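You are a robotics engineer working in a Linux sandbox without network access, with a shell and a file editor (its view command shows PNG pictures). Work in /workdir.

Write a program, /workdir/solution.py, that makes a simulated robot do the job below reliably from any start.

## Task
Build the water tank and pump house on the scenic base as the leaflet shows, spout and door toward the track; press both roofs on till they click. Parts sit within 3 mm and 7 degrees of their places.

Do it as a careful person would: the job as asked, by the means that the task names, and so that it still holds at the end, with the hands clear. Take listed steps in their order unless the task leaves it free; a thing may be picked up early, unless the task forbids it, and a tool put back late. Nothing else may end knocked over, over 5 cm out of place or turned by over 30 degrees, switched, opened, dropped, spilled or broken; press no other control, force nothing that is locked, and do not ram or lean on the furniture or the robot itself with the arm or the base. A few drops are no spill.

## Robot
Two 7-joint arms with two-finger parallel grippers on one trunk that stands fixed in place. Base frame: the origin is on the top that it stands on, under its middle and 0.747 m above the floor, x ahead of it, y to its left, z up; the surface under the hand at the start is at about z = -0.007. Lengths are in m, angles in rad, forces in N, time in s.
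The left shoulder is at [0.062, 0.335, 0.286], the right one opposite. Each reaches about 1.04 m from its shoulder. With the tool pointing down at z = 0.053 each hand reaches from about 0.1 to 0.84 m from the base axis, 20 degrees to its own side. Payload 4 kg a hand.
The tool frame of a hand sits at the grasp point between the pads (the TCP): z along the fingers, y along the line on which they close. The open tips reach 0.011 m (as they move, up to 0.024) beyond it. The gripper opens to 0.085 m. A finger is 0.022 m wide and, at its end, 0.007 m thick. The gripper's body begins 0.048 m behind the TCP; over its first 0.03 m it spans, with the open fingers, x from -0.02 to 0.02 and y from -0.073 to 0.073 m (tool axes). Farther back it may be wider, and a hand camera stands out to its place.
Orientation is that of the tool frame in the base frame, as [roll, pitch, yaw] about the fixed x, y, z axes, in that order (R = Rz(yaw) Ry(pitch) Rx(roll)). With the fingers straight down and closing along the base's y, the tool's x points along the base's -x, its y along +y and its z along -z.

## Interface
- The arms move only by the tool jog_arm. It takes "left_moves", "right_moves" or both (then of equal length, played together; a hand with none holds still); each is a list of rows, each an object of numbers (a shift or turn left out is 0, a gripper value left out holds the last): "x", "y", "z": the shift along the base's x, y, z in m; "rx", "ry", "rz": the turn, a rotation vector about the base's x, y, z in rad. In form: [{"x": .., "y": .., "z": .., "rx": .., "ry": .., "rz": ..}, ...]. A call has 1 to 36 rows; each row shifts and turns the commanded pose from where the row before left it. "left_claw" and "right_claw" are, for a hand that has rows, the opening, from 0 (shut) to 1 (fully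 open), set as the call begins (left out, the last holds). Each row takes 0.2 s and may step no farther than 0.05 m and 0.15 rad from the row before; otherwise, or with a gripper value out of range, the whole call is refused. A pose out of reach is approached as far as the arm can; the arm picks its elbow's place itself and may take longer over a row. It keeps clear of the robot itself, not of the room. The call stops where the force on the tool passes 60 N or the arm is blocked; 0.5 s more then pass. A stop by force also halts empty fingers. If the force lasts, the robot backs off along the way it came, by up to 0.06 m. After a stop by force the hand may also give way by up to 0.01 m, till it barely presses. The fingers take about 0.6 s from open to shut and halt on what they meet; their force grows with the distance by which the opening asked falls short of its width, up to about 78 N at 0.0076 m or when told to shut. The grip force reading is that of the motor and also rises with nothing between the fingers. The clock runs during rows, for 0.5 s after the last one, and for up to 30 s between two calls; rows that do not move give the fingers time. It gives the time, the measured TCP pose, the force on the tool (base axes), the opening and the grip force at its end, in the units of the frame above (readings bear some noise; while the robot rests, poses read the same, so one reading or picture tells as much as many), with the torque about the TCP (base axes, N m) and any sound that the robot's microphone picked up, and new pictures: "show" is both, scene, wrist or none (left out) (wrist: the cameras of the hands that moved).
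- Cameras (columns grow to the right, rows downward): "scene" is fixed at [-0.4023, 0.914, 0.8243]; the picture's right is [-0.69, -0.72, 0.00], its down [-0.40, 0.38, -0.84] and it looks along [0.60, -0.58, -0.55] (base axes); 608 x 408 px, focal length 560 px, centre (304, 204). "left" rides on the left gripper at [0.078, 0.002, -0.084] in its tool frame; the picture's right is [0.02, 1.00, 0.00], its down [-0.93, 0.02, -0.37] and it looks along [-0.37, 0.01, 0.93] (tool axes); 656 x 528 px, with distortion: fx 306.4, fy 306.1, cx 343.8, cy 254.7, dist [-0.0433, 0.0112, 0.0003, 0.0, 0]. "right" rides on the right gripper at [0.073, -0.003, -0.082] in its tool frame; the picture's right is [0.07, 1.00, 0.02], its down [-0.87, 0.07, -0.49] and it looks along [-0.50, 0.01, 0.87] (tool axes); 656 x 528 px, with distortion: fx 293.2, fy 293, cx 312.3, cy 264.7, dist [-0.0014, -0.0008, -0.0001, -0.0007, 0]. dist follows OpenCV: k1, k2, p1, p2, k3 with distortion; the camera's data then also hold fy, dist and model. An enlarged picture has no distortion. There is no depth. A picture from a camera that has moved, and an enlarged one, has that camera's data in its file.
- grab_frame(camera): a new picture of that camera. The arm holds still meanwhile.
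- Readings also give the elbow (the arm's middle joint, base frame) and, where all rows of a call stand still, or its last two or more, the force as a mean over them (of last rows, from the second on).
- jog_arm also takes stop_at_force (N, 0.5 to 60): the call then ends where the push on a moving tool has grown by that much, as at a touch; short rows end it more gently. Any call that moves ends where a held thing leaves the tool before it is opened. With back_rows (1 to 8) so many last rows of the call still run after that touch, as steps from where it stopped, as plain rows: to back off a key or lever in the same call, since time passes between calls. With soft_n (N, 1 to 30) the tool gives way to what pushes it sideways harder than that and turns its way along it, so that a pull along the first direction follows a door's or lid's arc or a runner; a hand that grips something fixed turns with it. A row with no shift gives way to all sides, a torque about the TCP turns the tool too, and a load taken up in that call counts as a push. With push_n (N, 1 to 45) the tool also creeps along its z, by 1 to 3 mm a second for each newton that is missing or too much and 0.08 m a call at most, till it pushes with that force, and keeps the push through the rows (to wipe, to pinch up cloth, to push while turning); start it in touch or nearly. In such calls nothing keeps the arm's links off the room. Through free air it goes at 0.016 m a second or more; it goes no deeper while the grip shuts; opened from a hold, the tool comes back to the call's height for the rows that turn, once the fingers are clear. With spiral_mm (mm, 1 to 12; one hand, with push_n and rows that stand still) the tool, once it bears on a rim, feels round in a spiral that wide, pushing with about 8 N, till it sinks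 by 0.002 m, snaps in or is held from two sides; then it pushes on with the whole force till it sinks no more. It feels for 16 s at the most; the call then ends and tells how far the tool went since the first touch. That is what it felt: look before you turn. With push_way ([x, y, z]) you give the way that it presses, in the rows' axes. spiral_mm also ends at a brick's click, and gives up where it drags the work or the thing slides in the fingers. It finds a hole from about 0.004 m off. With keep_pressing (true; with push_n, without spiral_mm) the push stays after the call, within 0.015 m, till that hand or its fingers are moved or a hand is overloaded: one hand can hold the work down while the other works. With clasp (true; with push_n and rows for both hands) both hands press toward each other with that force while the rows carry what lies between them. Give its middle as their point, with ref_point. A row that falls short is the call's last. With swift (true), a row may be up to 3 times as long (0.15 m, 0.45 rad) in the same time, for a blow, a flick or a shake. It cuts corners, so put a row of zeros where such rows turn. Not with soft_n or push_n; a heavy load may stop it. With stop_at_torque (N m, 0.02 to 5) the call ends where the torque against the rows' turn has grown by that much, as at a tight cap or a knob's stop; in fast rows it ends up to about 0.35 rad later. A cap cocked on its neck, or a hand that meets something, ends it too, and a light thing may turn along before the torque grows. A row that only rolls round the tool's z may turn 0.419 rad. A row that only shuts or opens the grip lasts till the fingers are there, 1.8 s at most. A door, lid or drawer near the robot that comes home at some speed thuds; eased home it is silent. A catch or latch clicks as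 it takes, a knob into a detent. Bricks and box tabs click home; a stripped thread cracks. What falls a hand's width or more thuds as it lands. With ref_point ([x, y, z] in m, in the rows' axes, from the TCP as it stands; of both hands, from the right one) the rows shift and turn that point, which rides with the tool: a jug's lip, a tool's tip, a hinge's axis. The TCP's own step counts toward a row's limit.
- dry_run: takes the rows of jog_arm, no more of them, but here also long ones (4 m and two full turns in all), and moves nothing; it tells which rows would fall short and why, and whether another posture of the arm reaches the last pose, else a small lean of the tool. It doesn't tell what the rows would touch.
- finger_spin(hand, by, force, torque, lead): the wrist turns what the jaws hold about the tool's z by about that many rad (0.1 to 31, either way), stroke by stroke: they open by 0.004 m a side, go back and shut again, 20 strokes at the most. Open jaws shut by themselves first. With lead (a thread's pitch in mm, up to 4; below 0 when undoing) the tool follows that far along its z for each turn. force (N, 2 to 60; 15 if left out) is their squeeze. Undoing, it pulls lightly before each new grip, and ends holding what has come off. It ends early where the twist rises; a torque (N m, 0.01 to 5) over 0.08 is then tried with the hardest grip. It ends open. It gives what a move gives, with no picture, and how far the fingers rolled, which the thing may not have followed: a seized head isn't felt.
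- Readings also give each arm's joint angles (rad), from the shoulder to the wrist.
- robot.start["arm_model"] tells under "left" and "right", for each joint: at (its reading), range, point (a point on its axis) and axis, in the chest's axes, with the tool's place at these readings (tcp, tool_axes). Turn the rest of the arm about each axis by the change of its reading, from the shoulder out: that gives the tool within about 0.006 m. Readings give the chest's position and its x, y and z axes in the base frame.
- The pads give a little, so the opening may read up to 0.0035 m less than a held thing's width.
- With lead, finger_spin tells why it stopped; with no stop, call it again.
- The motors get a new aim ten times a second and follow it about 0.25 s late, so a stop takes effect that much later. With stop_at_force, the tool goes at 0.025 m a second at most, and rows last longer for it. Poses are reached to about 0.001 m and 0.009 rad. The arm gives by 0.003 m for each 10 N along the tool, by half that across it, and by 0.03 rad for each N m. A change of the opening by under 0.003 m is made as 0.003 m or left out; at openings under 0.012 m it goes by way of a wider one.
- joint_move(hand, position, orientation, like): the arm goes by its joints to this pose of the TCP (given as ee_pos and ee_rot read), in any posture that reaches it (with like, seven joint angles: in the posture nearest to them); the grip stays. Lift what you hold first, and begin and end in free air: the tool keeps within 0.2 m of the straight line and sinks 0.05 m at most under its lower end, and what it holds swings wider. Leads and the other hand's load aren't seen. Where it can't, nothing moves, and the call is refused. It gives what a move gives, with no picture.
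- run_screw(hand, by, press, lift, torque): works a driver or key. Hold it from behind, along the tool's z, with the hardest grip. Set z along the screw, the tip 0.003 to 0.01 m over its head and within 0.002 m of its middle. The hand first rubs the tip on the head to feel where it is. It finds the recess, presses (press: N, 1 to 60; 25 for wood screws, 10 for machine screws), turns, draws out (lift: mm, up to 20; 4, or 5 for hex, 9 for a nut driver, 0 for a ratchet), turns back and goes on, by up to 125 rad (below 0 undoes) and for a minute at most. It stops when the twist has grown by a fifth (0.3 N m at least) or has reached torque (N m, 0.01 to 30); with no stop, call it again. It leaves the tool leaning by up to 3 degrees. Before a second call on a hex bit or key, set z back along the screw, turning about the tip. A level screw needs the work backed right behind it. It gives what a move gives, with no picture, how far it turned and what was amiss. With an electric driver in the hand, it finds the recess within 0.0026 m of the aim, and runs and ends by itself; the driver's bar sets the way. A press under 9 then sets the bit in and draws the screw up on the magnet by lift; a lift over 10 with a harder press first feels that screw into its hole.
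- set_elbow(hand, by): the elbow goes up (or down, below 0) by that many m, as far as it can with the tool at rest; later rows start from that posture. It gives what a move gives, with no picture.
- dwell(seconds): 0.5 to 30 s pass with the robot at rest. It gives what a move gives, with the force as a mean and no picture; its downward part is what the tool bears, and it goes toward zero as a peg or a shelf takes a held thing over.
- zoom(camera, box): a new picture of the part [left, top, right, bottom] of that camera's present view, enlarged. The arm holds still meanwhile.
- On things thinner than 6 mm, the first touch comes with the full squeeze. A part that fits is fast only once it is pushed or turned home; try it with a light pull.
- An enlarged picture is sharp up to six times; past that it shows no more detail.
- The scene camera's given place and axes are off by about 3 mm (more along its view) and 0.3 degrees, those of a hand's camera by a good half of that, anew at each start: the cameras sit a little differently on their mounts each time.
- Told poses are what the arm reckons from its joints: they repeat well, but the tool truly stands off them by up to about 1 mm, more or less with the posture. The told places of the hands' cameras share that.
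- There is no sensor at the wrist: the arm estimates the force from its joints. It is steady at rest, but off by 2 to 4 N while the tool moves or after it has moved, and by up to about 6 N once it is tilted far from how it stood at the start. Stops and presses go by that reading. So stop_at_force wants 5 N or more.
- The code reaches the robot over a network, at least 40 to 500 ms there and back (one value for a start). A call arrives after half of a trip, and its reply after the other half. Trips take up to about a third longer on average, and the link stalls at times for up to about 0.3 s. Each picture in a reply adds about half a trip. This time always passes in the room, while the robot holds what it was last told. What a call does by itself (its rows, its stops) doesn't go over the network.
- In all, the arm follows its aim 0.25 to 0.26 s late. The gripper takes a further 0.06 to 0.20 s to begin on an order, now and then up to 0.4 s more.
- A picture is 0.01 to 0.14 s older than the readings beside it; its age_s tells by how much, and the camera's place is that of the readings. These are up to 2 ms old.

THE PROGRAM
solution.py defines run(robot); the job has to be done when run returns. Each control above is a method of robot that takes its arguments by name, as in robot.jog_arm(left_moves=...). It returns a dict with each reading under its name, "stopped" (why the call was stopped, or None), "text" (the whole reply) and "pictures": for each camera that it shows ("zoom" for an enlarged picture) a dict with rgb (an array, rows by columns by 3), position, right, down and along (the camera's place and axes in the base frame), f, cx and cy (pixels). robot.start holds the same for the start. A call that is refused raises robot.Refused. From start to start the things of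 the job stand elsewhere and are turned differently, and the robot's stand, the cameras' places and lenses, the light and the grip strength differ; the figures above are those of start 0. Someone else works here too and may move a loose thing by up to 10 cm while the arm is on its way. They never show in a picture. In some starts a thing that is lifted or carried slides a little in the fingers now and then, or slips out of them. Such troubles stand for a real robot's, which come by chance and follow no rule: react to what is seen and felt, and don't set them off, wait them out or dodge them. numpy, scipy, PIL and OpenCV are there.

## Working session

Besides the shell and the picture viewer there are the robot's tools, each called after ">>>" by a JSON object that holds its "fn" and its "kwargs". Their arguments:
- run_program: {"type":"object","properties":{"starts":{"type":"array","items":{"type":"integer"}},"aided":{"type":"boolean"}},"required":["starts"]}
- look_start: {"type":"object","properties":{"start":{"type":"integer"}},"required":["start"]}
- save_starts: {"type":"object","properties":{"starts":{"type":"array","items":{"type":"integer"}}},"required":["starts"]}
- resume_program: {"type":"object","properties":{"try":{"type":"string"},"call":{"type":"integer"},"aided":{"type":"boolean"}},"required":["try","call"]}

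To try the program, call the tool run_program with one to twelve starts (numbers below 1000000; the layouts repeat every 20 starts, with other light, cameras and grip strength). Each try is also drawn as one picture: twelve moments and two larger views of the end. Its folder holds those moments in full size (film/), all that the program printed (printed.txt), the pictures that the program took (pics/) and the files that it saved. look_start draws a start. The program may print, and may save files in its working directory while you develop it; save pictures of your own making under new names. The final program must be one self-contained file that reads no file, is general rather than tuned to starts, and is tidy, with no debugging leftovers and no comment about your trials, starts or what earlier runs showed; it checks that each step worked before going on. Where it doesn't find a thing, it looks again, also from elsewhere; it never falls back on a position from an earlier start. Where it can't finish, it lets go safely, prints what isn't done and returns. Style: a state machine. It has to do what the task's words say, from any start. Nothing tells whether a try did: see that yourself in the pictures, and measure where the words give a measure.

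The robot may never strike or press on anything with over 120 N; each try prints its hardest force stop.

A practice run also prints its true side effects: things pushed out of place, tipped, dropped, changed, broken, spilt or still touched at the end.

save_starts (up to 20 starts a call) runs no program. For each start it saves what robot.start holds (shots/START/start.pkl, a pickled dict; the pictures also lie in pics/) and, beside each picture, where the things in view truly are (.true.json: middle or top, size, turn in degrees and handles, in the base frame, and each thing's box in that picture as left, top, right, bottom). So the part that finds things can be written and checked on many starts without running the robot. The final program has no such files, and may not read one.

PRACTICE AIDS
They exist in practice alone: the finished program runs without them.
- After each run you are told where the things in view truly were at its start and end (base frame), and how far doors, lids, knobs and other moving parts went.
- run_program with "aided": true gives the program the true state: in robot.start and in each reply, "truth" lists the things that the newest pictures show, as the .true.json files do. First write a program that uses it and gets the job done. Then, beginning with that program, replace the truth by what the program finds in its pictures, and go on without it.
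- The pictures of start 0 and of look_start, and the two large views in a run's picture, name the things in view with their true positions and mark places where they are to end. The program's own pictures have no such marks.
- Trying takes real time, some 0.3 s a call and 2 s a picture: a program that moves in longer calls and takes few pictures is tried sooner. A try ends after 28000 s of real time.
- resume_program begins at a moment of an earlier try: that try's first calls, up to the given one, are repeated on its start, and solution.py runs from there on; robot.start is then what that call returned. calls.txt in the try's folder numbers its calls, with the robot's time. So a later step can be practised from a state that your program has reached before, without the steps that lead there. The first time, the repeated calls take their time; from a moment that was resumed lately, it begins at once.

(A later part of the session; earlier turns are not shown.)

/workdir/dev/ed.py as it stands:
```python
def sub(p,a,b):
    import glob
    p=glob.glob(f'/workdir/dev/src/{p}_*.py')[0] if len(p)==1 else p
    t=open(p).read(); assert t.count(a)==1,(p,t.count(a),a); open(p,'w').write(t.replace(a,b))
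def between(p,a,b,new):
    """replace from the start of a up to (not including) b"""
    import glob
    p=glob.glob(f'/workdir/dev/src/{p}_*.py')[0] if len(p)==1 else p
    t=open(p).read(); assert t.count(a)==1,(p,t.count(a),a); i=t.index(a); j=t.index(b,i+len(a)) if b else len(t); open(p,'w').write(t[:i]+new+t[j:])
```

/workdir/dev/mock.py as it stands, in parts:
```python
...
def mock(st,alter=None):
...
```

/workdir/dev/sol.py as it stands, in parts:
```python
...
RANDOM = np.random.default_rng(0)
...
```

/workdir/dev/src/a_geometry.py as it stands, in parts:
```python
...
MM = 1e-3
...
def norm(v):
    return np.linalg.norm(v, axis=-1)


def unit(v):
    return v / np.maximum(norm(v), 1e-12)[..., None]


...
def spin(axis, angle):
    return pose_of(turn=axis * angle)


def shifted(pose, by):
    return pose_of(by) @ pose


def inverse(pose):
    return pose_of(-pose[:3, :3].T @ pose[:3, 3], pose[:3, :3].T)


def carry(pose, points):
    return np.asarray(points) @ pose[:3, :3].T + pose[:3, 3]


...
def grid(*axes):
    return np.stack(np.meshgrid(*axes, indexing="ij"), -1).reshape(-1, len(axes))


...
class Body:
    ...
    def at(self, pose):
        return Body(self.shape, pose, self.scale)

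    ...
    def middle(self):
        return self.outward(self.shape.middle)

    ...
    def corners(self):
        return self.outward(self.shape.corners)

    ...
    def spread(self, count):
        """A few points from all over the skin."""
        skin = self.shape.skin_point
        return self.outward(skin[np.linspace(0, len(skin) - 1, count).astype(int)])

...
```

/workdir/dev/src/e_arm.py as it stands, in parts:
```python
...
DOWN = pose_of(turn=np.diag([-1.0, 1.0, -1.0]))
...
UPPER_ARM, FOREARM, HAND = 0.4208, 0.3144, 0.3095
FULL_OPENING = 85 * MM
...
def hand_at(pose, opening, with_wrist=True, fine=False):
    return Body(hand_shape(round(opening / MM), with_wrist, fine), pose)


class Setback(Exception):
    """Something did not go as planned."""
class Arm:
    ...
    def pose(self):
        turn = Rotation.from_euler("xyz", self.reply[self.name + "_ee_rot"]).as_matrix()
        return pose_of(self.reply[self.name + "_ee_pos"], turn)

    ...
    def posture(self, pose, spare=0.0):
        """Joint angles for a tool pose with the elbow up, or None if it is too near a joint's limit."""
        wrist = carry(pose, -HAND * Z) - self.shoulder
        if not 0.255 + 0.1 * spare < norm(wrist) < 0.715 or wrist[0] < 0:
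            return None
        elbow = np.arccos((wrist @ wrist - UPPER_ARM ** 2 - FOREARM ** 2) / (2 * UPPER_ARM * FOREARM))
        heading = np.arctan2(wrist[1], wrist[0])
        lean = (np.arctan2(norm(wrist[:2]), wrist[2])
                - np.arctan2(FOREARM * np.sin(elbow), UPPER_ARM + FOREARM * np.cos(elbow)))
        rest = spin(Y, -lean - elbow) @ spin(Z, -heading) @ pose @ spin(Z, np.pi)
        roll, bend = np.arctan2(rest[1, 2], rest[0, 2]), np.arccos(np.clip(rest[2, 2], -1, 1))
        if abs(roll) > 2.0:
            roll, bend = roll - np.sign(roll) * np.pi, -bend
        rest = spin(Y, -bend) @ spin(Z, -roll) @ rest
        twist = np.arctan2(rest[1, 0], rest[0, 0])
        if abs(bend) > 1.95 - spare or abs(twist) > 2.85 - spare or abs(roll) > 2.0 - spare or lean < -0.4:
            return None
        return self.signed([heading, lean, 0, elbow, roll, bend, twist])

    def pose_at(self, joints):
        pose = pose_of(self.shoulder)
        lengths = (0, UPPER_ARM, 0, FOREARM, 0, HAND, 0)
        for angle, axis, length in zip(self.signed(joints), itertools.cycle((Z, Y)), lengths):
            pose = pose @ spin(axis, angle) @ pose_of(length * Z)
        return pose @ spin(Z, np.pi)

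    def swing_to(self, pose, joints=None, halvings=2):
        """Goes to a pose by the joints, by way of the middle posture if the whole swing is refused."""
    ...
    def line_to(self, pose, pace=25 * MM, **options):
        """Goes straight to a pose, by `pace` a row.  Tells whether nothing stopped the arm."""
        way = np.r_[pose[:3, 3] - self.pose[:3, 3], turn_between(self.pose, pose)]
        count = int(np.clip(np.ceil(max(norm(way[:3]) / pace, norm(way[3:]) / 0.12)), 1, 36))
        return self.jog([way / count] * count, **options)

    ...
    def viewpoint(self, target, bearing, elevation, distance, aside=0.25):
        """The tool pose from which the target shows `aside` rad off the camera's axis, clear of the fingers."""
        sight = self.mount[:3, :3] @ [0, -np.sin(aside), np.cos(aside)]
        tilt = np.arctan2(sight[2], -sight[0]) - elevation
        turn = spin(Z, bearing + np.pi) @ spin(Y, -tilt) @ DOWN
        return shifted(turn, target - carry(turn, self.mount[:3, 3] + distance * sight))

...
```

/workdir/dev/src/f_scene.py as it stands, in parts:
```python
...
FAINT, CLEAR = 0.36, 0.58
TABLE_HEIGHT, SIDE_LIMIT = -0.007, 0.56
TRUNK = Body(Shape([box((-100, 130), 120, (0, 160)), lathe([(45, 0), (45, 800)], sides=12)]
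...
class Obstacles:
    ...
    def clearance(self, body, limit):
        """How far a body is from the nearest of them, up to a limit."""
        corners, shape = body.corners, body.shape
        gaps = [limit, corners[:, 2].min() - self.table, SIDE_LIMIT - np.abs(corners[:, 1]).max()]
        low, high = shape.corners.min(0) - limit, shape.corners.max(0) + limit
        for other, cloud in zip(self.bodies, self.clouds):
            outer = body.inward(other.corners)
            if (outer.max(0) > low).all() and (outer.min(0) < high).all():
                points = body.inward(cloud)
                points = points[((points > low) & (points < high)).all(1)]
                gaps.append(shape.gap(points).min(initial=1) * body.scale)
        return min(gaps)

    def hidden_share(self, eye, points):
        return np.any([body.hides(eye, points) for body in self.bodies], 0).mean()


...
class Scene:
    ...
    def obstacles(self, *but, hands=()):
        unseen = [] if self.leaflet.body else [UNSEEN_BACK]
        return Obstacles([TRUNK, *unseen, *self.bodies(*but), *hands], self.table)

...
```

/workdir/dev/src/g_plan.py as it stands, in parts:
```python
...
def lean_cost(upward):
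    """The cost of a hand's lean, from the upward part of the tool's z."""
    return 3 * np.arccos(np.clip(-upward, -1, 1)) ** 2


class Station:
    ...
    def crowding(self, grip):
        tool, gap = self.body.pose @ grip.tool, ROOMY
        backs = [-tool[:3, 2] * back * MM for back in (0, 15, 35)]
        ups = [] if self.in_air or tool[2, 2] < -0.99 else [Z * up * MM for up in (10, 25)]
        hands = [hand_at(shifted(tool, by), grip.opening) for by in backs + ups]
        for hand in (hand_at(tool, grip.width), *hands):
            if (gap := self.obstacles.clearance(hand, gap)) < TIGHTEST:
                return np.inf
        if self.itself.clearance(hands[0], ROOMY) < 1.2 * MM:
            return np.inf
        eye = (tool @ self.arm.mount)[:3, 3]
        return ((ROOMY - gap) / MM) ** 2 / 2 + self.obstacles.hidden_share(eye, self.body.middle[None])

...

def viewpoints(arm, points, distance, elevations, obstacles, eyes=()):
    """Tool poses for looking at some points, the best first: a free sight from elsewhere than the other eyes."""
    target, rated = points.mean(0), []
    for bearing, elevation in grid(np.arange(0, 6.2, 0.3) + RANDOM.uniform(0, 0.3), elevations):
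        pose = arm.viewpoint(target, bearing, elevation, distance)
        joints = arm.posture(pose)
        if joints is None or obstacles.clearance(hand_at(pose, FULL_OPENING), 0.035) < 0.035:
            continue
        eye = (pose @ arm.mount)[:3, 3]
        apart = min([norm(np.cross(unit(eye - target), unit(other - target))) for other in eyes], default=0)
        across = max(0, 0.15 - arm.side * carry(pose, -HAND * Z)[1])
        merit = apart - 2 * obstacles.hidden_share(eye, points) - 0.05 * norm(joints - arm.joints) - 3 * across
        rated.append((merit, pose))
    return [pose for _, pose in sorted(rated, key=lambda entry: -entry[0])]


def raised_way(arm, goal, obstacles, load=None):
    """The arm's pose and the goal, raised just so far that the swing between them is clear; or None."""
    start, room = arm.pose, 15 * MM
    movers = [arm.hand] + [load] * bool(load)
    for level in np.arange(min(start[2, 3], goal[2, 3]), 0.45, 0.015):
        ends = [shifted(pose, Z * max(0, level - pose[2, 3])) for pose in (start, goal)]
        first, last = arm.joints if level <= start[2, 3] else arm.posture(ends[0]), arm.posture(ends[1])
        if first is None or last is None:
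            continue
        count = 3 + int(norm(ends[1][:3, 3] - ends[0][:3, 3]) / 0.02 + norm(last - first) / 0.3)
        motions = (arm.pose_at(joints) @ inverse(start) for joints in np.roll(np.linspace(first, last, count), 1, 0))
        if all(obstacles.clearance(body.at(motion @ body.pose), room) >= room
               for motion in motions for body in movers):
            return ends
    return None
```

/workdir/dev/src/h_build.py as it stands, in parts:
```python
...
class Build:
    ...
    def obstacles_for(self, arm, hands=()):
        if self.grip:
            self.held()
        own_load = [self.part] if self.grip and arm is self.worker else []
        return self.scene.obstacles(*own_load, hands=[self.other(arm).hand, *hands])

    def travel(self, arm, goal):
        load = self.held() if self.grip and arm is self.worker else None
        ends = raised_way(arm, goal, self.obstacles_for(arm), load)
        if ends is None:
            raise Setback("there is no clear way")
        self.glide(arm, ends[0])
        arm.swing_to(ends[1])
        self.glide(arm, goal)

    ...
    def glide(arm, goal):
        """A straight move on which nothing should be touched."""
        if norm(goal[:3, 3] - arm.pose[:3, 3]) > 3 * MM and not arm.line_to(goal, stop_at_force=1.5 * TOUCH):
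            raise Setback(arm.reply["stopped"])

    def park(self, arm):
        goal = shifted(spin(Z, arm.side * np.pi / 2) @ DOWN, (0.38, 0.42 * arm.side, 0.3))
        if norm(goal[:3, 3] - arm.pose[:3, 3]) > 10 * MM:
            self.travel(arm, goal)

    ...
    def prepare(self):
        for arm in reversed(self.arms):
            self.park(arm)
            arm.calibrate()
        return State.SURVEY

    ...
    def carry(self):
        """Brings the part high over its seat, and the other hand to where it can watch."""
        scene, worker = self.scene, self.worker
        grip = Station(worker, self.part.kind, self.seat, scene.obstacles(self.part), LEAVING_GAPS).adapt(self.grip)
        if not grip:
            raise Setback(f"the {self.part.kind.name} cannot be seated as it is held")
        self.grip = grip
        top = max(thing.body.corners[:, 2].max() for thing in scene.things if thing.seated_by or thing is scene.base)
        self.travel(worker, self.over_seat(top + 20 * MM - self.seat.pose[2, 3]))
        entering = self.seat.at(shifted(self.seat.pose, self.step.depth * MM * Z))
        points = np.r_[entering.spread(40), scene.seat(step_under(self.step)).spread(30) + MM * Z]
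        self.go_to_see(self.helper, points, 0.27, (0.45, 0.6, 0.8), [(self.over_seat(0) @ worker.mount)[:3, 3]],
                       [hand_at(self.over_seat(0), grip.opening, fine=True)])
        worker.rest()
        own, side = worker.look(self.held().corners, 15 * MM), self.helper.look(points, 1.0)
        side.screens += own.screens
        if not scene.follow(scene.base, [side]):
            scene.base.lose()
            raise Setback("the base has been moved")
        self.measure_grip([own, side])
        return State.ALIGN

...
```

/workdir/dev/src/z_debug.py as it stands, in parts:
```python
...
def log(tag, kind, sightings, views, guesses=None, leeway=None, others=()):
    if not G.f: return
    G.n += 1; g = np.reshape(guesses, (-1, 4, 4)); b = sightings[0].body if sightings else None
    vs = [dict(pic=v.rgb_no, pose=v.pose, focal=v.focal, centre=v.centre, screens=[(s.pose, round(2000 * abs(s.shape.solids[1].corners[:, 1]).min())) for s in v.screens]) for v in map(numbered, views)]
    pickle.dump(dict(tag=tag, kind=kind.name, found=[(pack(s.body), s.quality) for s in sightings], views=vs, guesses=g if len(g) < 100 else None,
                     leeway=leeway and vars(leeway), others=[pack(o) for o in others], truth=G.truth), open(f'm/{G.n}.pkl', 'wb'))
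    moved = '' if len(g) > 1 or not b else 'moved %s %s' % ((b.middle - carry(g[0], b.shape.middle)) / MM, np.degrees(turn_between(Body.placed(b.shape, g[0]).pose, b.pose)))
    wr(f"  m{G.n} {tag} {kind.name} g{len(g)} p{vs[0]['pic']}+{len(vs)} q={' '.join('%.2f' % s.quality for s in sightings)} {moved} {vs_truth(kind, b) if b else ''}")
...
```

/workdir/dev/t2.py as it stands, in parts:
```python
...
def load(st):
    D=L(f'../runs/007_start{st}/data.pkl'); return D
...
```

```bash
    except KeyboardInterrupt: print('debug stop', G.line)
    print('real %.0f s, cpu %.0f s, %d calls, %d pictures' % (time.time() - G.t0, time.process_time(), G.calls, G.npic))
E
cat > build.py <<'E'
"""build.py [final] [key=value ...] [snap=runs/X/s/N_STATE.pkl] [hook=file.py]: concatenate src to ../solution.py. '# DEV' lines are always dropped, '# LOG' lines are dropped in final."""
import sys,glob,re,base64,os
args=sys.argv[1:]; final='final' in args
files=sorted(glob.glob('src/[a-y]_*.py'))+([] if final else ['src/z_debug.py'])
out=''
for f in files:
    t=''.join(l for l in open(f) if not l.rstrip().endswith('# DEV') and not(final and l.rstrip().endswith('# LOG')))
    out+=t.strip('\n')+'\n\n\n'
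cfg=''
for k,v in (a.split('=',1) for a in args if '=' in a):
    if k=='snap': cfg+=f"CFG['snap']={base64.b64encode(open(v,'rb').read())!r};CFG['call']={os.path.basename(v).split('_')[0]}\n"
    elif k=='hook': cfg+=open(v).read()+"\nCFG['hook']=hook\n"
    else: cfg+=f"CFG[{k!r}]={v}\n"
out=out.replace('#CFG#\n',cfg)
open('../solution.py','w').write(out.rstrip()+'\n'); compile(out,'s','exec'); print(out.count('\n'),'lines')
if not final: open('sol.py','w').write(out)
E
cat > mock.py <<'E'
"""Logic test: fake vision and a robot that goes where it is told."""
import sys,pickle,json,glob,os,numpy as np
import sol; from sol import *
SC=json.load(open('scales.json'))
def truth_bodies(st):
    T={}
    for f in glob.glob(f'/workdir/shots/{st}/pics/*.true.json'):
        for t in json.load(open(f))['things']: T[t['name'],tuple(t['centre'])]=t
    out=[]
    for t in T.values():
        k=ALLK[TN.get(t['name'],t['name'])];s=1 if k is LEAFLET else SC[st];P=spin(Z,np.radians(t['yaw']))
        P[:3,3]=t['centre']-P[:3,:3]@(k.shape.corners.min(0)+k.shape.corners.max(0))/2*s;out.append((k,Body(k.shape,P,s)))
    return out
class R:
    class Refused(Exception):pass
    def __init__(s,st): s.start=pickle.load(open(f'/workdir/shots/{st}/start.pkl','rb')); s.s={k:v for k,v in s.start.items() if k not in('pictures','arm_model')}
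    def dwell(s,seconds): return dict(s.s)
    def grab_frame(s,camera): return {'pictures':s.start['pictures']}
    def zoom(s,camera,box):
        a=s.b.arms[camera=='right'];C=a.pose@a.mount
        return {'pictures':{'zoom':dict(s.start['pictures'][camera],position=C[:3,3],right=C[:3,0],down=C[:3,1],along=C[:3,2])}}
    def joint_move(s,hand,position,orientation,like): s.s.update({hand+'_ee_pos':position,hand+'_ee_rot':orientation,hand+'_joint angles':like});return dict(s.s)
    def jog_arm(s,**k):
        h='left' if 'left_moves' in k else 'right';a=s.b.arms[h=='right'];P=a.pose
        for r in k[h+'_moves']: P=pose_of(P[:3,3]+[r['x'],r['y'],r['z']],pose_of(turn=[r['rx'],r['ry'],r['rz']])[:3,:3]@P[:3,:3])
        s.s[h+'_ee_pos']=P[:3,3];s.s[h+'_ee_rot']=Rotation.from_matrix(P[:3,:3]).as_euler('xyz')
        if a.posture(P) is not None: s.s[h+'_joint angles']=a.posture(P)
        else: print('jog to no posture',P[:3,3]*1e3)
        if h+'_claw' in k:
            w=k[h+'_claw']*.085;fr=sys._getframe(4)
            if fr.f_code.co_name=='grasp' and w<fr.f_locals['grip'].width: w=fr.f_locals['grip'].width
            s.s[h+'_width']=w
        return dict(s.s,text='click' if 'push_n' in k else '')
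def mock(st,alter=None):
    tb=truth_bodies(st);r=R(st);b=r.b=Build(Spy(r))
    if alter: alter(tb)
    def seek(self,thing,*a):
        for e in tb:
            if e[0] is thing.kind: tb.remove(e);return Sighting(e[1],.8)
        return Sighting(None,0)
    Scene.seek=seek;Scene.examine=lambda self,p,body,v:Sighting(body,.8)
    sol.search=lambda kind,g,*a,**k:[Sighting(Body.placed(kind.shape,g[0]),.8)]
    b.run()
if __name__=='__main__':
    os.makedirs('/tmp/mock/m',exist_ok=True);os.makedirs('/tmp/mock/s',exist_ok=True);os.chdir('/tmp/mock');G.f=open('log.txt','w')
    for st in map(int,sys.argv[1:]): t=time.time();mock(st);print(st,'%.0fs'%(time.time()-t),G.calls,G.npic)
E
python3 build.py verbose=1 && python3 mock.py 0 2>&1 | cut -c1-150
```

```text
1862 lines
prepare: there is no clear way
jog to no posture [514.9 453.3 301.9]
viewpoint: there is no clear way
viewpoint: there is no clear way
viewpoint: there is no clear way
viewpoint: there is no clear way
viewpoint: there is no clear way
survey: there is no free viewpoint
jog to no posture [514.9 453.3 301.9]
viewpoint: there is no clear way
viewpoint: there is no clear way
viewpoint: there is no clear way
viewpoint: there is no clear way
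viewpoint: there is no clear way
survey: there is no free viewpoint
jog to no posture [514.9 453.3 301.9]
viewpoint: there is no clear way
viewpoint: there is no clear way
viewpoint: there is no clear way
viewpoint: there is no clear way
viewpoint: there is no clear way
survey: there is no free viewpoint
jog to no posture [514.9 453.3 301.9]
viewpoint: there is no clear way
viewpoint: there is no clear way
viewpoint: there is no clear way
viewpoint: there is no clear way
viewpoint: there is no clear way
survey: there is no free viewpoint
jog to no posture [514.9 453.3 301.9]
viewpoint: there is no clear way
viewpoint: there is no clear way
viewpoint: there is no clear way
viewpoint: there is no clear way
viewpoint: there is no clear way
survey: there is no free viewpoint
jog to no posture [514.9 453.3 301.9]
viewpoint: there is no clear way
viewpoint: there is no clear way
viewpoint: there is no clear way
viewpoint: there is no clear way
viewpoint: there is no clear way
survey: there is no free viewpoint
jog to no posture [514.9 453.3 301.9]
viewpoint: there is no clear way
viewpoint: there is no clear way
viewpoint: there is no clear way
viewpoint: there is no clear way
viewpoint: there is no clear way
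survey: there is no free viewpoint
jog to no posture [514.9 453.3 301.9]
viewpoint: there is no clear way
viewpoint: there is no clear way
viewpoint: there is no clear way
viewpoint: there is no clear way
viewpoint: there is no clear way
survey: there is no free viewpoint
jog to no posture [514.9 453.3 301.9]
viewpoint: there is no clear way
viewpoint: there is no clear way
viewpoint: there is no clear way
viewpoint: there is no clear way
viewpoint: there is no clear way
survey: there is no free viewpoint
parking: there is no clear way
Not done: pipe casing, timber frame, timber frame, tank platform, water tank, round roof, ladder, door wall, two-window wall, end wall, end wall, gabl
0 1s 26 1
```

```bash
cd /workdir/dev && python3 - <<'E'
import pickle,numpy as np,cv2
np.set_printoptions(precision=2,suppress=True,linewidth=200)
ims=[]
for st in range(20):
    s=pickle.load(open(f'../shots/{st}/start.pkl','rb'))
    if st%2==0: print(st,np.array(s['left_ee_pos']),np.array(s['left_joint angles']),np.array(s['right_ee_pos']),np.array(s['right_joint angles']))
    if st in(1,7,13,18):
        p=s['pictures']['scene'];im=p['rgb'][...,::-1].copy();R=np.c_[p['right'],p['down'],p['along']]
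        def pr(q): l=(np.array(q)-p['position'])@R;return tuple(int(a) for a in(p['cx']+p['f']*l[0]/l[2],p['cy']+p['f']*l[1]/l[2]))
        for y in(-.6,.6): cv2.line(im,pr([0,y,0]),pr([.8,y,0]),(0,0,255),1)
        for x in(0,.8): cv2.line(im,pr([x,-.6,0]),pr([x,.6,0]),(0,0,255),1)
        ims.append(im)
cv2.imwrite('/tmp/o.png',np.vstack([np.hstack(ims[:2]),np.hstack(ims[2:])]))
E
```

```text
0 [0.51 0.45 0.3 ] [ 0.32  0.51  0.97  1.4  -0.42  1.45 -2.5 ] [ 0.37 -0.04  0.34] [ 0.64  0.28 -0.13  1.43  0.04  1.43  2.37]
2 [0.46 0.29 0.26] [-0.72  0.56 -1.26  1.68  0.55  1.32  2.49] [ 0.45 -0.1   0.27] [ 0.2   0.43 -0.51  1.48  0.21  1.29  2.41]
4 [0.5  0.21 0.29] [-0.24  0.49 -0.81  1.44  0.36  1.36  2.56] [ 0.43 -0.15  0.27] [-0.03  0.35 -0.64  1.62  0.22  1.24  2.48]
6 [0.49 0.23 0.26] [-0.34  0.48 -0.84  1.55  0.37  1.27  2.58] [ 0.44 -0.13  0.26] [ 0.04  0.41 -0.63  1.6   0.25  1.22  2.42]
8 [0.44 0.32 0.33] [-0.89  0.43 -1.34  1.57  0.43  1.48  2.67] [ 0.37 -0.05  0.33] [ 0.57  0.26 -0.2   1.47  0.05  1.41  2.37]
10 [0.42 0.19 0.32] [-0.13  0.24 -0.64  1.58  0.15  1.37  2.62] [ 0.44 -0.14  0.25] [ 0.02  0.4  -0.64  1.64  0.25  1.19  2.43]
12 [0.41 0.2  0.31] [-0.45  0.34 -1.07  1.63  0.3   1.36  2.48] [ 0.44 -0.14  0.27] [ 0.02  0.38 -0.62  1.6   0.23  1.24  2.46]
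14 [0.5  0.47 0.24] [ 0.22  0.5   0.8   1.58 -0.37  1.23 -2.5 ] [ 0.37 -0.03  0.33] [ 0.7   0.31 -0.08  1.43  0.02  1.4   2.36]
16 [0.46 0.29 0.29] [-0.62  0.42 -1.04  1.62  0.38  1.32  2.67] [ 0.37 -0.09  0.34] [ 0.42  0.2  -0.29  1.53  0.06  1.42  2.42]
18 [0.5  0.38 0.3 ] [ 0.62  0.5   1.18  1.5  -0.46  1.46 -2.57] [ 0.37 -0.05  0.32] [ 0.61  0.28 -0.15  1.51  0.04  1.36  2.37]
```

View /tmp/o.png

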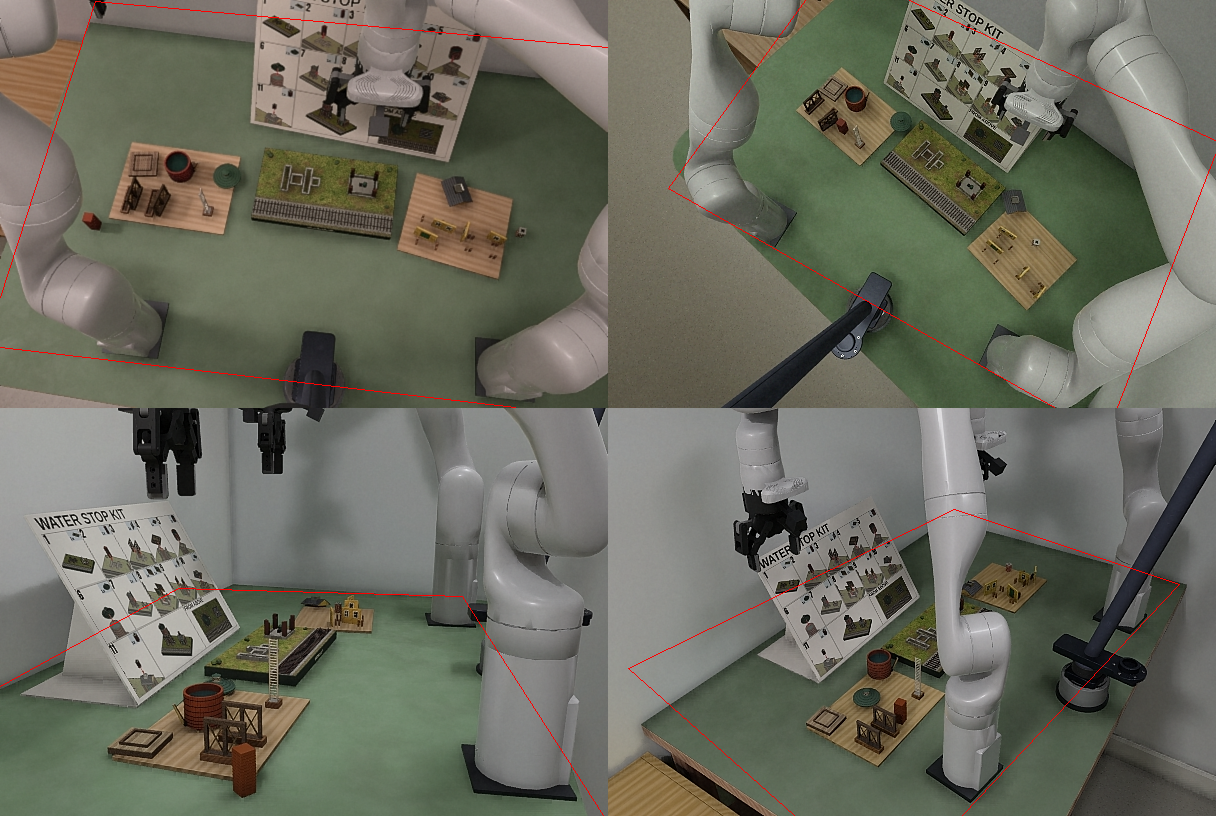

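```bash
cd /workdir/dev && python3 - <<'E'
from ed import *
sub('f','TABLE_HEIGHT, SIDE_LIMIT = -0.007, 0.56','TABLE_HEIGHT, BACK_LIMIT, RIGHT_LIMIT = -0.007, 0.66, -0.585')
sub('f','SIDE_LIMIT - np.abs(corners[:, 1]).max()]','BACK_LIMIT - corners[:, 0].max(),\n                corners[:, 1].min() - RIGHT_LIMIT]')
sub('h','''        for arm in reversed(self.arms):
            self.park(arm)
''','''        for arm in reversed(self.arms):
            arm.line_to(shifted(arm.pose, Z * (0.36 - arm.pose[2, 3])))
            self.park(arm)
''')
E
python3 build.py verbose=1 setbacks=2 && python3 mock.py 0 2>&1 | cut -c1-150 | tail -30
```

```text
1865 lines
jog to no posture [514.9 453.3 360. ]
pipe casing | l c1.7 w18+12 z36 o4 t30 | miss 0.0 | short -1.0 F [0. 0. 0.] | check q0.80 [0. 0. 0.] 0.0
timber frame | l c2.7 w52+12 z38 o4 t30 | miss 0.0 | short -1.0 F [0. 0. 0.] | check q0.80 [0. 0. 0.] 0.0
viewpoint: there is no clear way
viewpoint: there is no clear way
viewpoint: there is no clear way
viewpoint: there is no clear way
viewpoint: there is no clear way
carry: there is no free viewpoint
carry: there is no clear way
Traceback (most recent call last):
  File "/workdir/dev/mock.py", line 46, in <module>
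    for st in map(int,sys.argv[1:]): t=time.time();mock(st);print(st,'%.0fs'%(time.time()-t),G.calls,G.npic)
                                                   ~~~~^^^^
  File "/workdir/dev/mock.py", line 43, in mock
    b.run()
    ~~~~~^^
  File "/workdir/dev/sol.py", line 1450, in run
    log_state(self, state)  # LOG
    ~~~~~~~~~^^^^^^^^^^^^^
  File "/workdir/dev/sol.py", line 1822, in log_state
    if time.time() - G.t0 > CFG.get('limit', 3000) or (state is State.RECOVER and b.setbacks >= CFG.get('setbacks', 99)): raise KeyboardInterrupt
                                                                                                                          ^^^^^^^^^^^^^^^^^^^^^^^
KeyboardInterrupt
```

```bash
cd /workdir/dev && grep -v ' m[0-9]' /tmp/mock/log.txt | tail -42 | cut -c1-130
```

```text
INSERT call 126 t=0 real=4 timber frame
    127 jog l [  0.    0.  -11.5] stop_at_force=8.00 -> [372.5  98.1  65. ] F[0. 0. 0.] w48.2 g0  
  # short -1.0 F [0. 0. 0.]
RELEASE call 127 t=0 real=4 timber frame
    128 jog l  left_claw=0.63 -> [372.5  98.1  65. ] F[0. 0. 0.] w53.2 g0  
    129 jog l [-2.  22.4 39. ]  -> [370.5 120.5 104. ] F[0. 0. 0.] w53.2 g0  
CHECK call 129 t=0 real=4 timber frame
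    130 jog l  left_claw=0.63 -> [370.5 120.5 104. ] F[0. 0. 0.] w53.2 g0  
  # check q0.80 [0. 0. 0.] 0.0
SUM timber frame | l c2.7 w52+12 z38 o4 t30 | miss 0.0 | short -1.0 F [0. 0. 0.] | check q0.80 [0. 0. 0.] 0.0
CHOOSE call 133 t=0 real=4 timber frame
INSPECT call 133 t=0 real=4 timber frame
    134 joi r   -> [ 380. -420.  300.] F[0. 0. 0.] w85.0 g0  
    135 jog l  left_claw=1.00 -> [370.5 120.5 104. ] F[0. 0. 0.] w85.0 g0  
    136 joi l   -> [289.7 330.6 173. ] F[0. 0. 0.] w85.0 g0  
    140 joi l   -> [283.3 418.7 173. ] F[0. 0. 0.] w85.0 g0  
PLAN call 143 t=0 real=4 timber frame
  # l c1.7 w52+12 z38 o4 t30
TAKE call 143 t=0 real=4 timber frame
    144 joi l   -> [268.9 403.6  91.3] F[0. 0. 0.] w85.0 g0  
    147 jog l  left_claw=0.71 -> [268.9 403.6  91.3] F[0. 0. 0.] w60.2 g0  
    148 jog l [  1.3 -12.4 -21.7] stop_at_force=12.00 -> [270.2 391.2  69.6] F[0. 0. 0.] w60.2 g0  
    149 jog l [  1.   -9.9 -17.3] stop_at_force=8.00 -> [271.2 381.3  52.3] F[0. 0. 0.] w60.2 g0  
    150 jog l  left_claw=0.51 -> [271.2 381.3  52.3] F[0. 0. 0.] w48.2 g0  
    152 jog l [ 0.  0. 40.] stop_at_force=12.00 -> [271.2 381.3  92.3] F[0. 0. 0.] w48.2 g0  
CARRY call 152 t=0 real=4 timber frame
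    153 jog l [ 0.  0. 45.] stop_at_force=12.00 -> [271.2 381.3 137.3] F[0. 0. 0.] w48.2 g0  
    154 joi l   -> [377.3  42.8 137.3] F[0. 0. 0.] w48.2 g0  
    155 jog l [ 0.   0.  -3.1] stop_at_force=12.00 -> [377.3  42.8 134.2] F[0. 0. 0.] w48.2 g0  
RECOVER call 155 t=0 real=5 timber frame
    157 jog l [ 0.  0. 50.]  -> [377.3  42.8 184.2] F[0. 0. 0.] w48.2 g0  
SURVEY call 157 t=0 real=5 timber frame
    158 joi l   -> [380. 420. 300.] F[0. 0. 0.] w48.2 g0  
    159 joi r   -> [ 235.8 -256.8  307.6] F[0. 0. 0.] w85.0 g0  
    165 joi r   -> [ 426.8 -337.   307.6] F[0. 0. 0.] w85.0 g0  
    172 joi r   -> [380.5 -90.5 307.6] F[0. 0. 0.] w85.0 g0  
    178 joi r   -> [283.7 -92.7 307.6] F[0. 0. 0.] w85.0 g0  
    185 joi r   -> [316.9 197.2 307.6] F[0. 0. 0.] w85.0 g0  
    191 joi r   -> [393.2 217.8 307.6] F[0. 0. 0.] w85.0 g0  
CHOOSE call 197 t=0 real=5 timber frame
CARRY call 197 t=0 real=5 timber frame
RECOVER call 197 t=0 real=5 timber frame
```

```bash
cd /workdir/dev && python3 - <<'E'
from ed import *
sub('h','spin(Z, arm.side * np.pi / 2) @ DOWN, (0.38, 0.42 * arm.side, 0.3))','spin(Z, -arm.side * np.pi / 2) @ DOWN, (0.38, 0.4 * arm.side, 0.28))')
sub('g','+ self.obstacles.hidden_share(eye, self.body.middle[None])','+ 0.5 * self.obstacles.hidden_share(eye, self.body.spread(12))')
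sub('g','''    return 3 * np.arccos(np.clip(-upward, -1, 1)) ** 2''','''    lean = np.arccos(np.clip(-upward, -1, 1))
    return 2 * lean + 2 * lean ** 2''')
between('g','def raised_way',None,'''def find_way(arm, goal, obstacles, load=None):
    """Poses to swing through from over the arm's pose to over the goal, no higher than need be; or None."""
    start, room = arm.pose, 15 * MM
    movers = [hand_at(start, arm.opening)] + [load] * bool(load)

    def clear(first, last):
        postures = np.linspace(first, last, 3 + int(np.abs(last - first) @ [20, 20, 15, 15, 10, 10, 4]))
        motions = (arm.pose_at(joints) @ inverse(start) for joints in RANDOM.permutation(postures))
        return all(obstacles.clearance(body.at(motion @ body.pose), room) >= room
                   for motion in motions for body in movers)

    places = RANDOM.uniform((0.3, 0.15, 0.2), (0.5, 0.45, 0.36), (12, 3)) * [1, arm.side, 1]
    detours = [[shifted(spin(Z, RANDOM.uniform(1.5, 4.8)) @ DOWN, place)] for place in places]
    for detour in [[]] + detours:
        for level in np.arange(min(start[2, 3], goal[2, 3]), 0.42, 0.05 if detour else 0.015):
            first, last = [shifted(pose, Z * max(0, level - pose[2, 3])) for pose in (start, goal)]
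            way = [first, *detour, last]
            postures = [arm.joints if level <= start[2, 3] else arm.posture(first), *map(arm.posture, way[1:])]
            if all(joints is not None for joints in postures) and all(map(clear, postures, postures[1:])):
                return way
    return None
''')
between('h','        ends = raised_way','        self.glide(arm, goal)','''        way = find_way(arm, goal, self.obstacles_for(arm), load)
        if way is None:
            raise Setback("there is no clear way")
        self.glide(arm, way[0])
        for pose in way[1:]:
            arm.swing_to(pose)
''')
sub('h','''        self.grip = grip
        top =''','''        self.grip = grip
        self.park(self.helper)
        top =''')
E
python3 build.py verbose=1 setbacks=2 && python3 mock.py 0 2>&1 | cut -c1-50 | tail -30; python3 build.py setbacks=2;  python3 mock.py 1 2 3 4 5 2>&1 | cut -c1-100 | tail -30
```

```text
1874 lines
jog to no posture [514.9 453.3 360. ]
pipe casing | l c3.2 w18+12 z36 o4 t30 | miss 0.0 
timber frame | l c3.5 w52+12 z38 o4 t30 | miss 0.0
timber frame | l c2.1 w5+12 z40 o26 t0 | miss 0.0 
carry: there is no free viewpoint
carry: there is no free viewpoint
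Traceback (most recent call last):
  File "/workdir/dev/mock.py", line 46, in <module
    for st in map(int,sys.argv[1:]): t=time.time()
                                                  
  File "/workdir/dev/mock.py", line 43, in mock
    b.run()
    ~~~~~^^
  File "/workdir/dev/sol.py", line 1457, in run
    log_state(self, state)  # LOG
    ~~~~~~~~~^^^^^^^^^^^^^
  File "/workdir/dev/sol.py", line 1831, in log_st
    if time.time() - G.t0 > CFG.get('limit', 3000)
                                                  
KeyboardInterrupt
1873 lines
jog to no posture [482.6 434.5 360. ]
carry: there is no free viewpoint
carry: there is no free viewpoint
Traceback (most recent call last):
  File "/workdir/dev/mock.py", line 46, in <module>
    for st in map(int,sys.argv[1:]): t=time.time();mock(st);print(st,'%.0fs'%(time.time()-t),G.calls
                                                   ~~~~^^^^
  File "/workdir/dev/mock.py", line 43, in mock
    b.run()
    ~~~~~^^
  File "/workdir/dev/sol.py", line 1457, in run
    log_state(self, state)  # LOG
    ~~~~~~~~~^^^^^^^^^^^^^
  File "/workdir/dev/sol.py", line 1830, in log_state
    if time.time() - G.t0 > CFG.get('limit', 3000) or (state is State.RECOVER and b.setbacks >= CFG.
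                                                                                                    
KeyboardInterrupt
```

```bash
cd /workdir/dev && python3 - <<'E'
from ed import *
sub('e','0.255 + 0.1','0.251 + 0.1')
between('g','def viewpoints','def find_way','''def viewpoints(arm, points, distance, elevations, obstacles, eyes=()):
    """Tool poses for looking at some points, the best first: a free sight from elsewhere than the other eyes."""
    target, rated = points.mean(0), []
    for bearing, elevation in grid(np.arange(0, 6.2, 0.3) + RANDOM.uniform(0, 0.3), elevations):
        for farther in (0, 0.05, 0.1):
            pose = arm.viewpoint(target, bearing, elevation, distance + farther)
            joints = arm.posture(pose)
            if joints is not None and obstacles.clearance(hand_at(pose, FULL_OPENING), 0.035) >= 0.035:
                eye = (pose @ arm.mount)[:3, 3]
                apart = min([norm(np.cross(unit(eye - target), unit(other - target))) for other in eyes], default=0)
                across = max(0, 0.15 - arm.side * carry(pose, -HAND * Z)[1])
                effort = 0.05 * norm(joints - arm.joints) + 3 * across + 2 * farther
                rated.append((effort + 2 * obstacles.hidden_share(eye, points) - apart, pose))
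                break
    return [pose for _, pose in sorted(rated, key=lambda entry: entry[0])]


''')
sub('h','points, 0.27,','points, 0.29,')
E
python3 build.py setbacks=2;  python3 mock.py 0 1 2 3 4 5 2>&1 | cut -c1-100 | tail -30
```

```text
1874 lines
jog to no posture [514.9 453.3 360. ]
viewpoint: there is no clear way
The water tank and the pump house are built.
0 15s 563 172
jog to no posture [482.6 434.5 360. ]
The water tank and the pump house are built.
1 11s 1130 344
jog to no posture [457.6 292.  360. ]
prepare: there is no clear way
jog to no posture [457.6 292.  360. ]
viewpoint: there is no clear way
viewpoint: there is no clear way
viewpoint: there is no clear way
viewpoint: there is no clear way
viewpoint: there is no clear way
survey: there is no free viewpoint
Traceback (most recent call last):
  File "/workdir/dev/mock.py", line 46, in <module>
    for st in map(int,sys.argv[1:]): t=time.time();mock(st);print(st,'%.0fs'%(time.time()-t),G.calls
                                                   ~~~~^^^^
  File "/workdir/dev/mock.py", line 43, in mock
    b.run()
    ~~~~~^^
  File "/workdir/dev/sol.py", line 1458, in run
    log_state(self, state)  # LOG
    ~~~~~~~~~^^^^^^^^^^^^^
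  File "/workdir/dev/sol.py", line 1831, in log_state
    if time.time() - G.t0 > CFG.get('limit', 3000) or (state is State.RECOVER and b.setbacks >= CFG.
                                                                                                    
KeyboardInterrupt
```

```bash
cd /workdir/dev && python3 build.py verbose=1 setbacks=2 limit=1200
```

```text
1876 lines
```

>>> {"fn": "run_program", "kwargs": {"starts": [1], "aided": true}}

```text
start 1: the program ran to its end; ended at 444 s after 224 calls; force stops 0; side effects: none; picture: runs/008_start1/film.png
truly, at the start (base frame, m): scenic base middle [0.366, 0.014, 0.023], turned -92.0 degrees; red pipe casing middle [0.249, 0.455, 0.021], turned 0.0 degrees; timber frame middle [0.313, 0.386, 0.027], turned 84.0 degrees; timber frame middle [0.305, 0.331, 0.027], turned 77.0 degrees; tank platform middle [0.389, 0.39, 0.007], turned 7.0 degrees; water tank middle [0.382, 0.301, 0.025], turned 12.0 degrees; white model ladder middle [0.301, 0.241, 0.05], turned -92.0 degrees; door wall middle [0.294, -0.183, 0.019], turned 69.0 degrees; two-window wall middle [0.316, -0.216, 0.019], turned 73.0 degrees; end wall middle [0.308, -0.258, 0.019], turned 166.0 degrees; end wall middle [0.302, -0.317, 0.019], turned 67.0 degrees; brick chimney middle [0.323, -0.368, 0.007], turned -98.0 degrees; round green roof middle [0.38, 0.216, 0.016], turned 151.0 degrees; grey gabled roof middle [0.396, -0.244, 0.014], turned 19.0 degrees; water stop leaflet middle [0.584, -0.031, 0.128], turned -96.0 degrees; pump house parts board middle [0.33, -0.245, 0.006], turned -101.0 degrees
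truly, at the end (base frame, m): scenic base middle [0.366, 0.014, 0.023], turned -92.0 degrees; red pipe casing middle [0.383, 0.074, 0.04], turned -2.0 degrees; timber frame middle [0.382, 0.053, 0.04], turned -92.0 degrees; timber frame middle [0.383, 0.096, 0.04], turned -92.0 degrees; tank platform middle [0.389, 0.39, 0.007], turned 7.0 degrees; water tank middle [0.382, 0.301, 0.025], turned 12.0 degrees; white model ladder middle [0.301, 0.241, 0.05], turned -92.0 degrees; door wall middle [0.294, -0.183, 0.019], turned 69.0 degrees; two-window wall middle [0.316, -0.216, 0.019], turned 73.0 degrees; end wall middle [0.308, -0.258, 0.019], turned 166.0 degrees; end wall middle [0.302, -0.317, 0.019], turned 67.0 degrees; round green roof middle [0.38, 0.216, 0.016], turned 151.0 degrees; grey gabled roof middle [0.396, -0.244, 0.014], turned 19.0 degrees; pump house parts board middle [0.33, -0.245, 0.006], turned -101.0 degrees; water tank parts board middle [0.349, 0.315, 0.003], turned -92.0 degrees; water stop leaflet middle [0.584, -0.031, 0.128], turned -96.0 degrees
pipe casing | l c1.4 w18+12 z36 o2 t15 | miss 1.5 | short -0.1 F [ 0.1 -2.2  1.9] | check q0.86 [0.3 0.  0.1] 0.1
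timber frame | l c0.2 w52+12 z38 o0 t0 | miss 1.4 | short -0.1 F [ 2.4 -1.7  1.8] | check q0.69 [-0.1  0.4 -0.1] 0.2
insert: the timber frame caught on the way in
timber frame | l c0.1 w52+12 z38 o0 t0 | miss 1.5 | short 5.1 F [ 2.5 -1.2  1.3] | miss 1.7 | short 0.0 F [ 0.9 -0.9  3.3] | check q0.69 [ 0.1  0.3 -0. ] 0.2
inspect: the tank platform is not where it seemed to be
inspect: the tank platform is not where it seemed to be
debug stop 
real 465 s, cpu 98 s, 224 calls, 83 pictures
```

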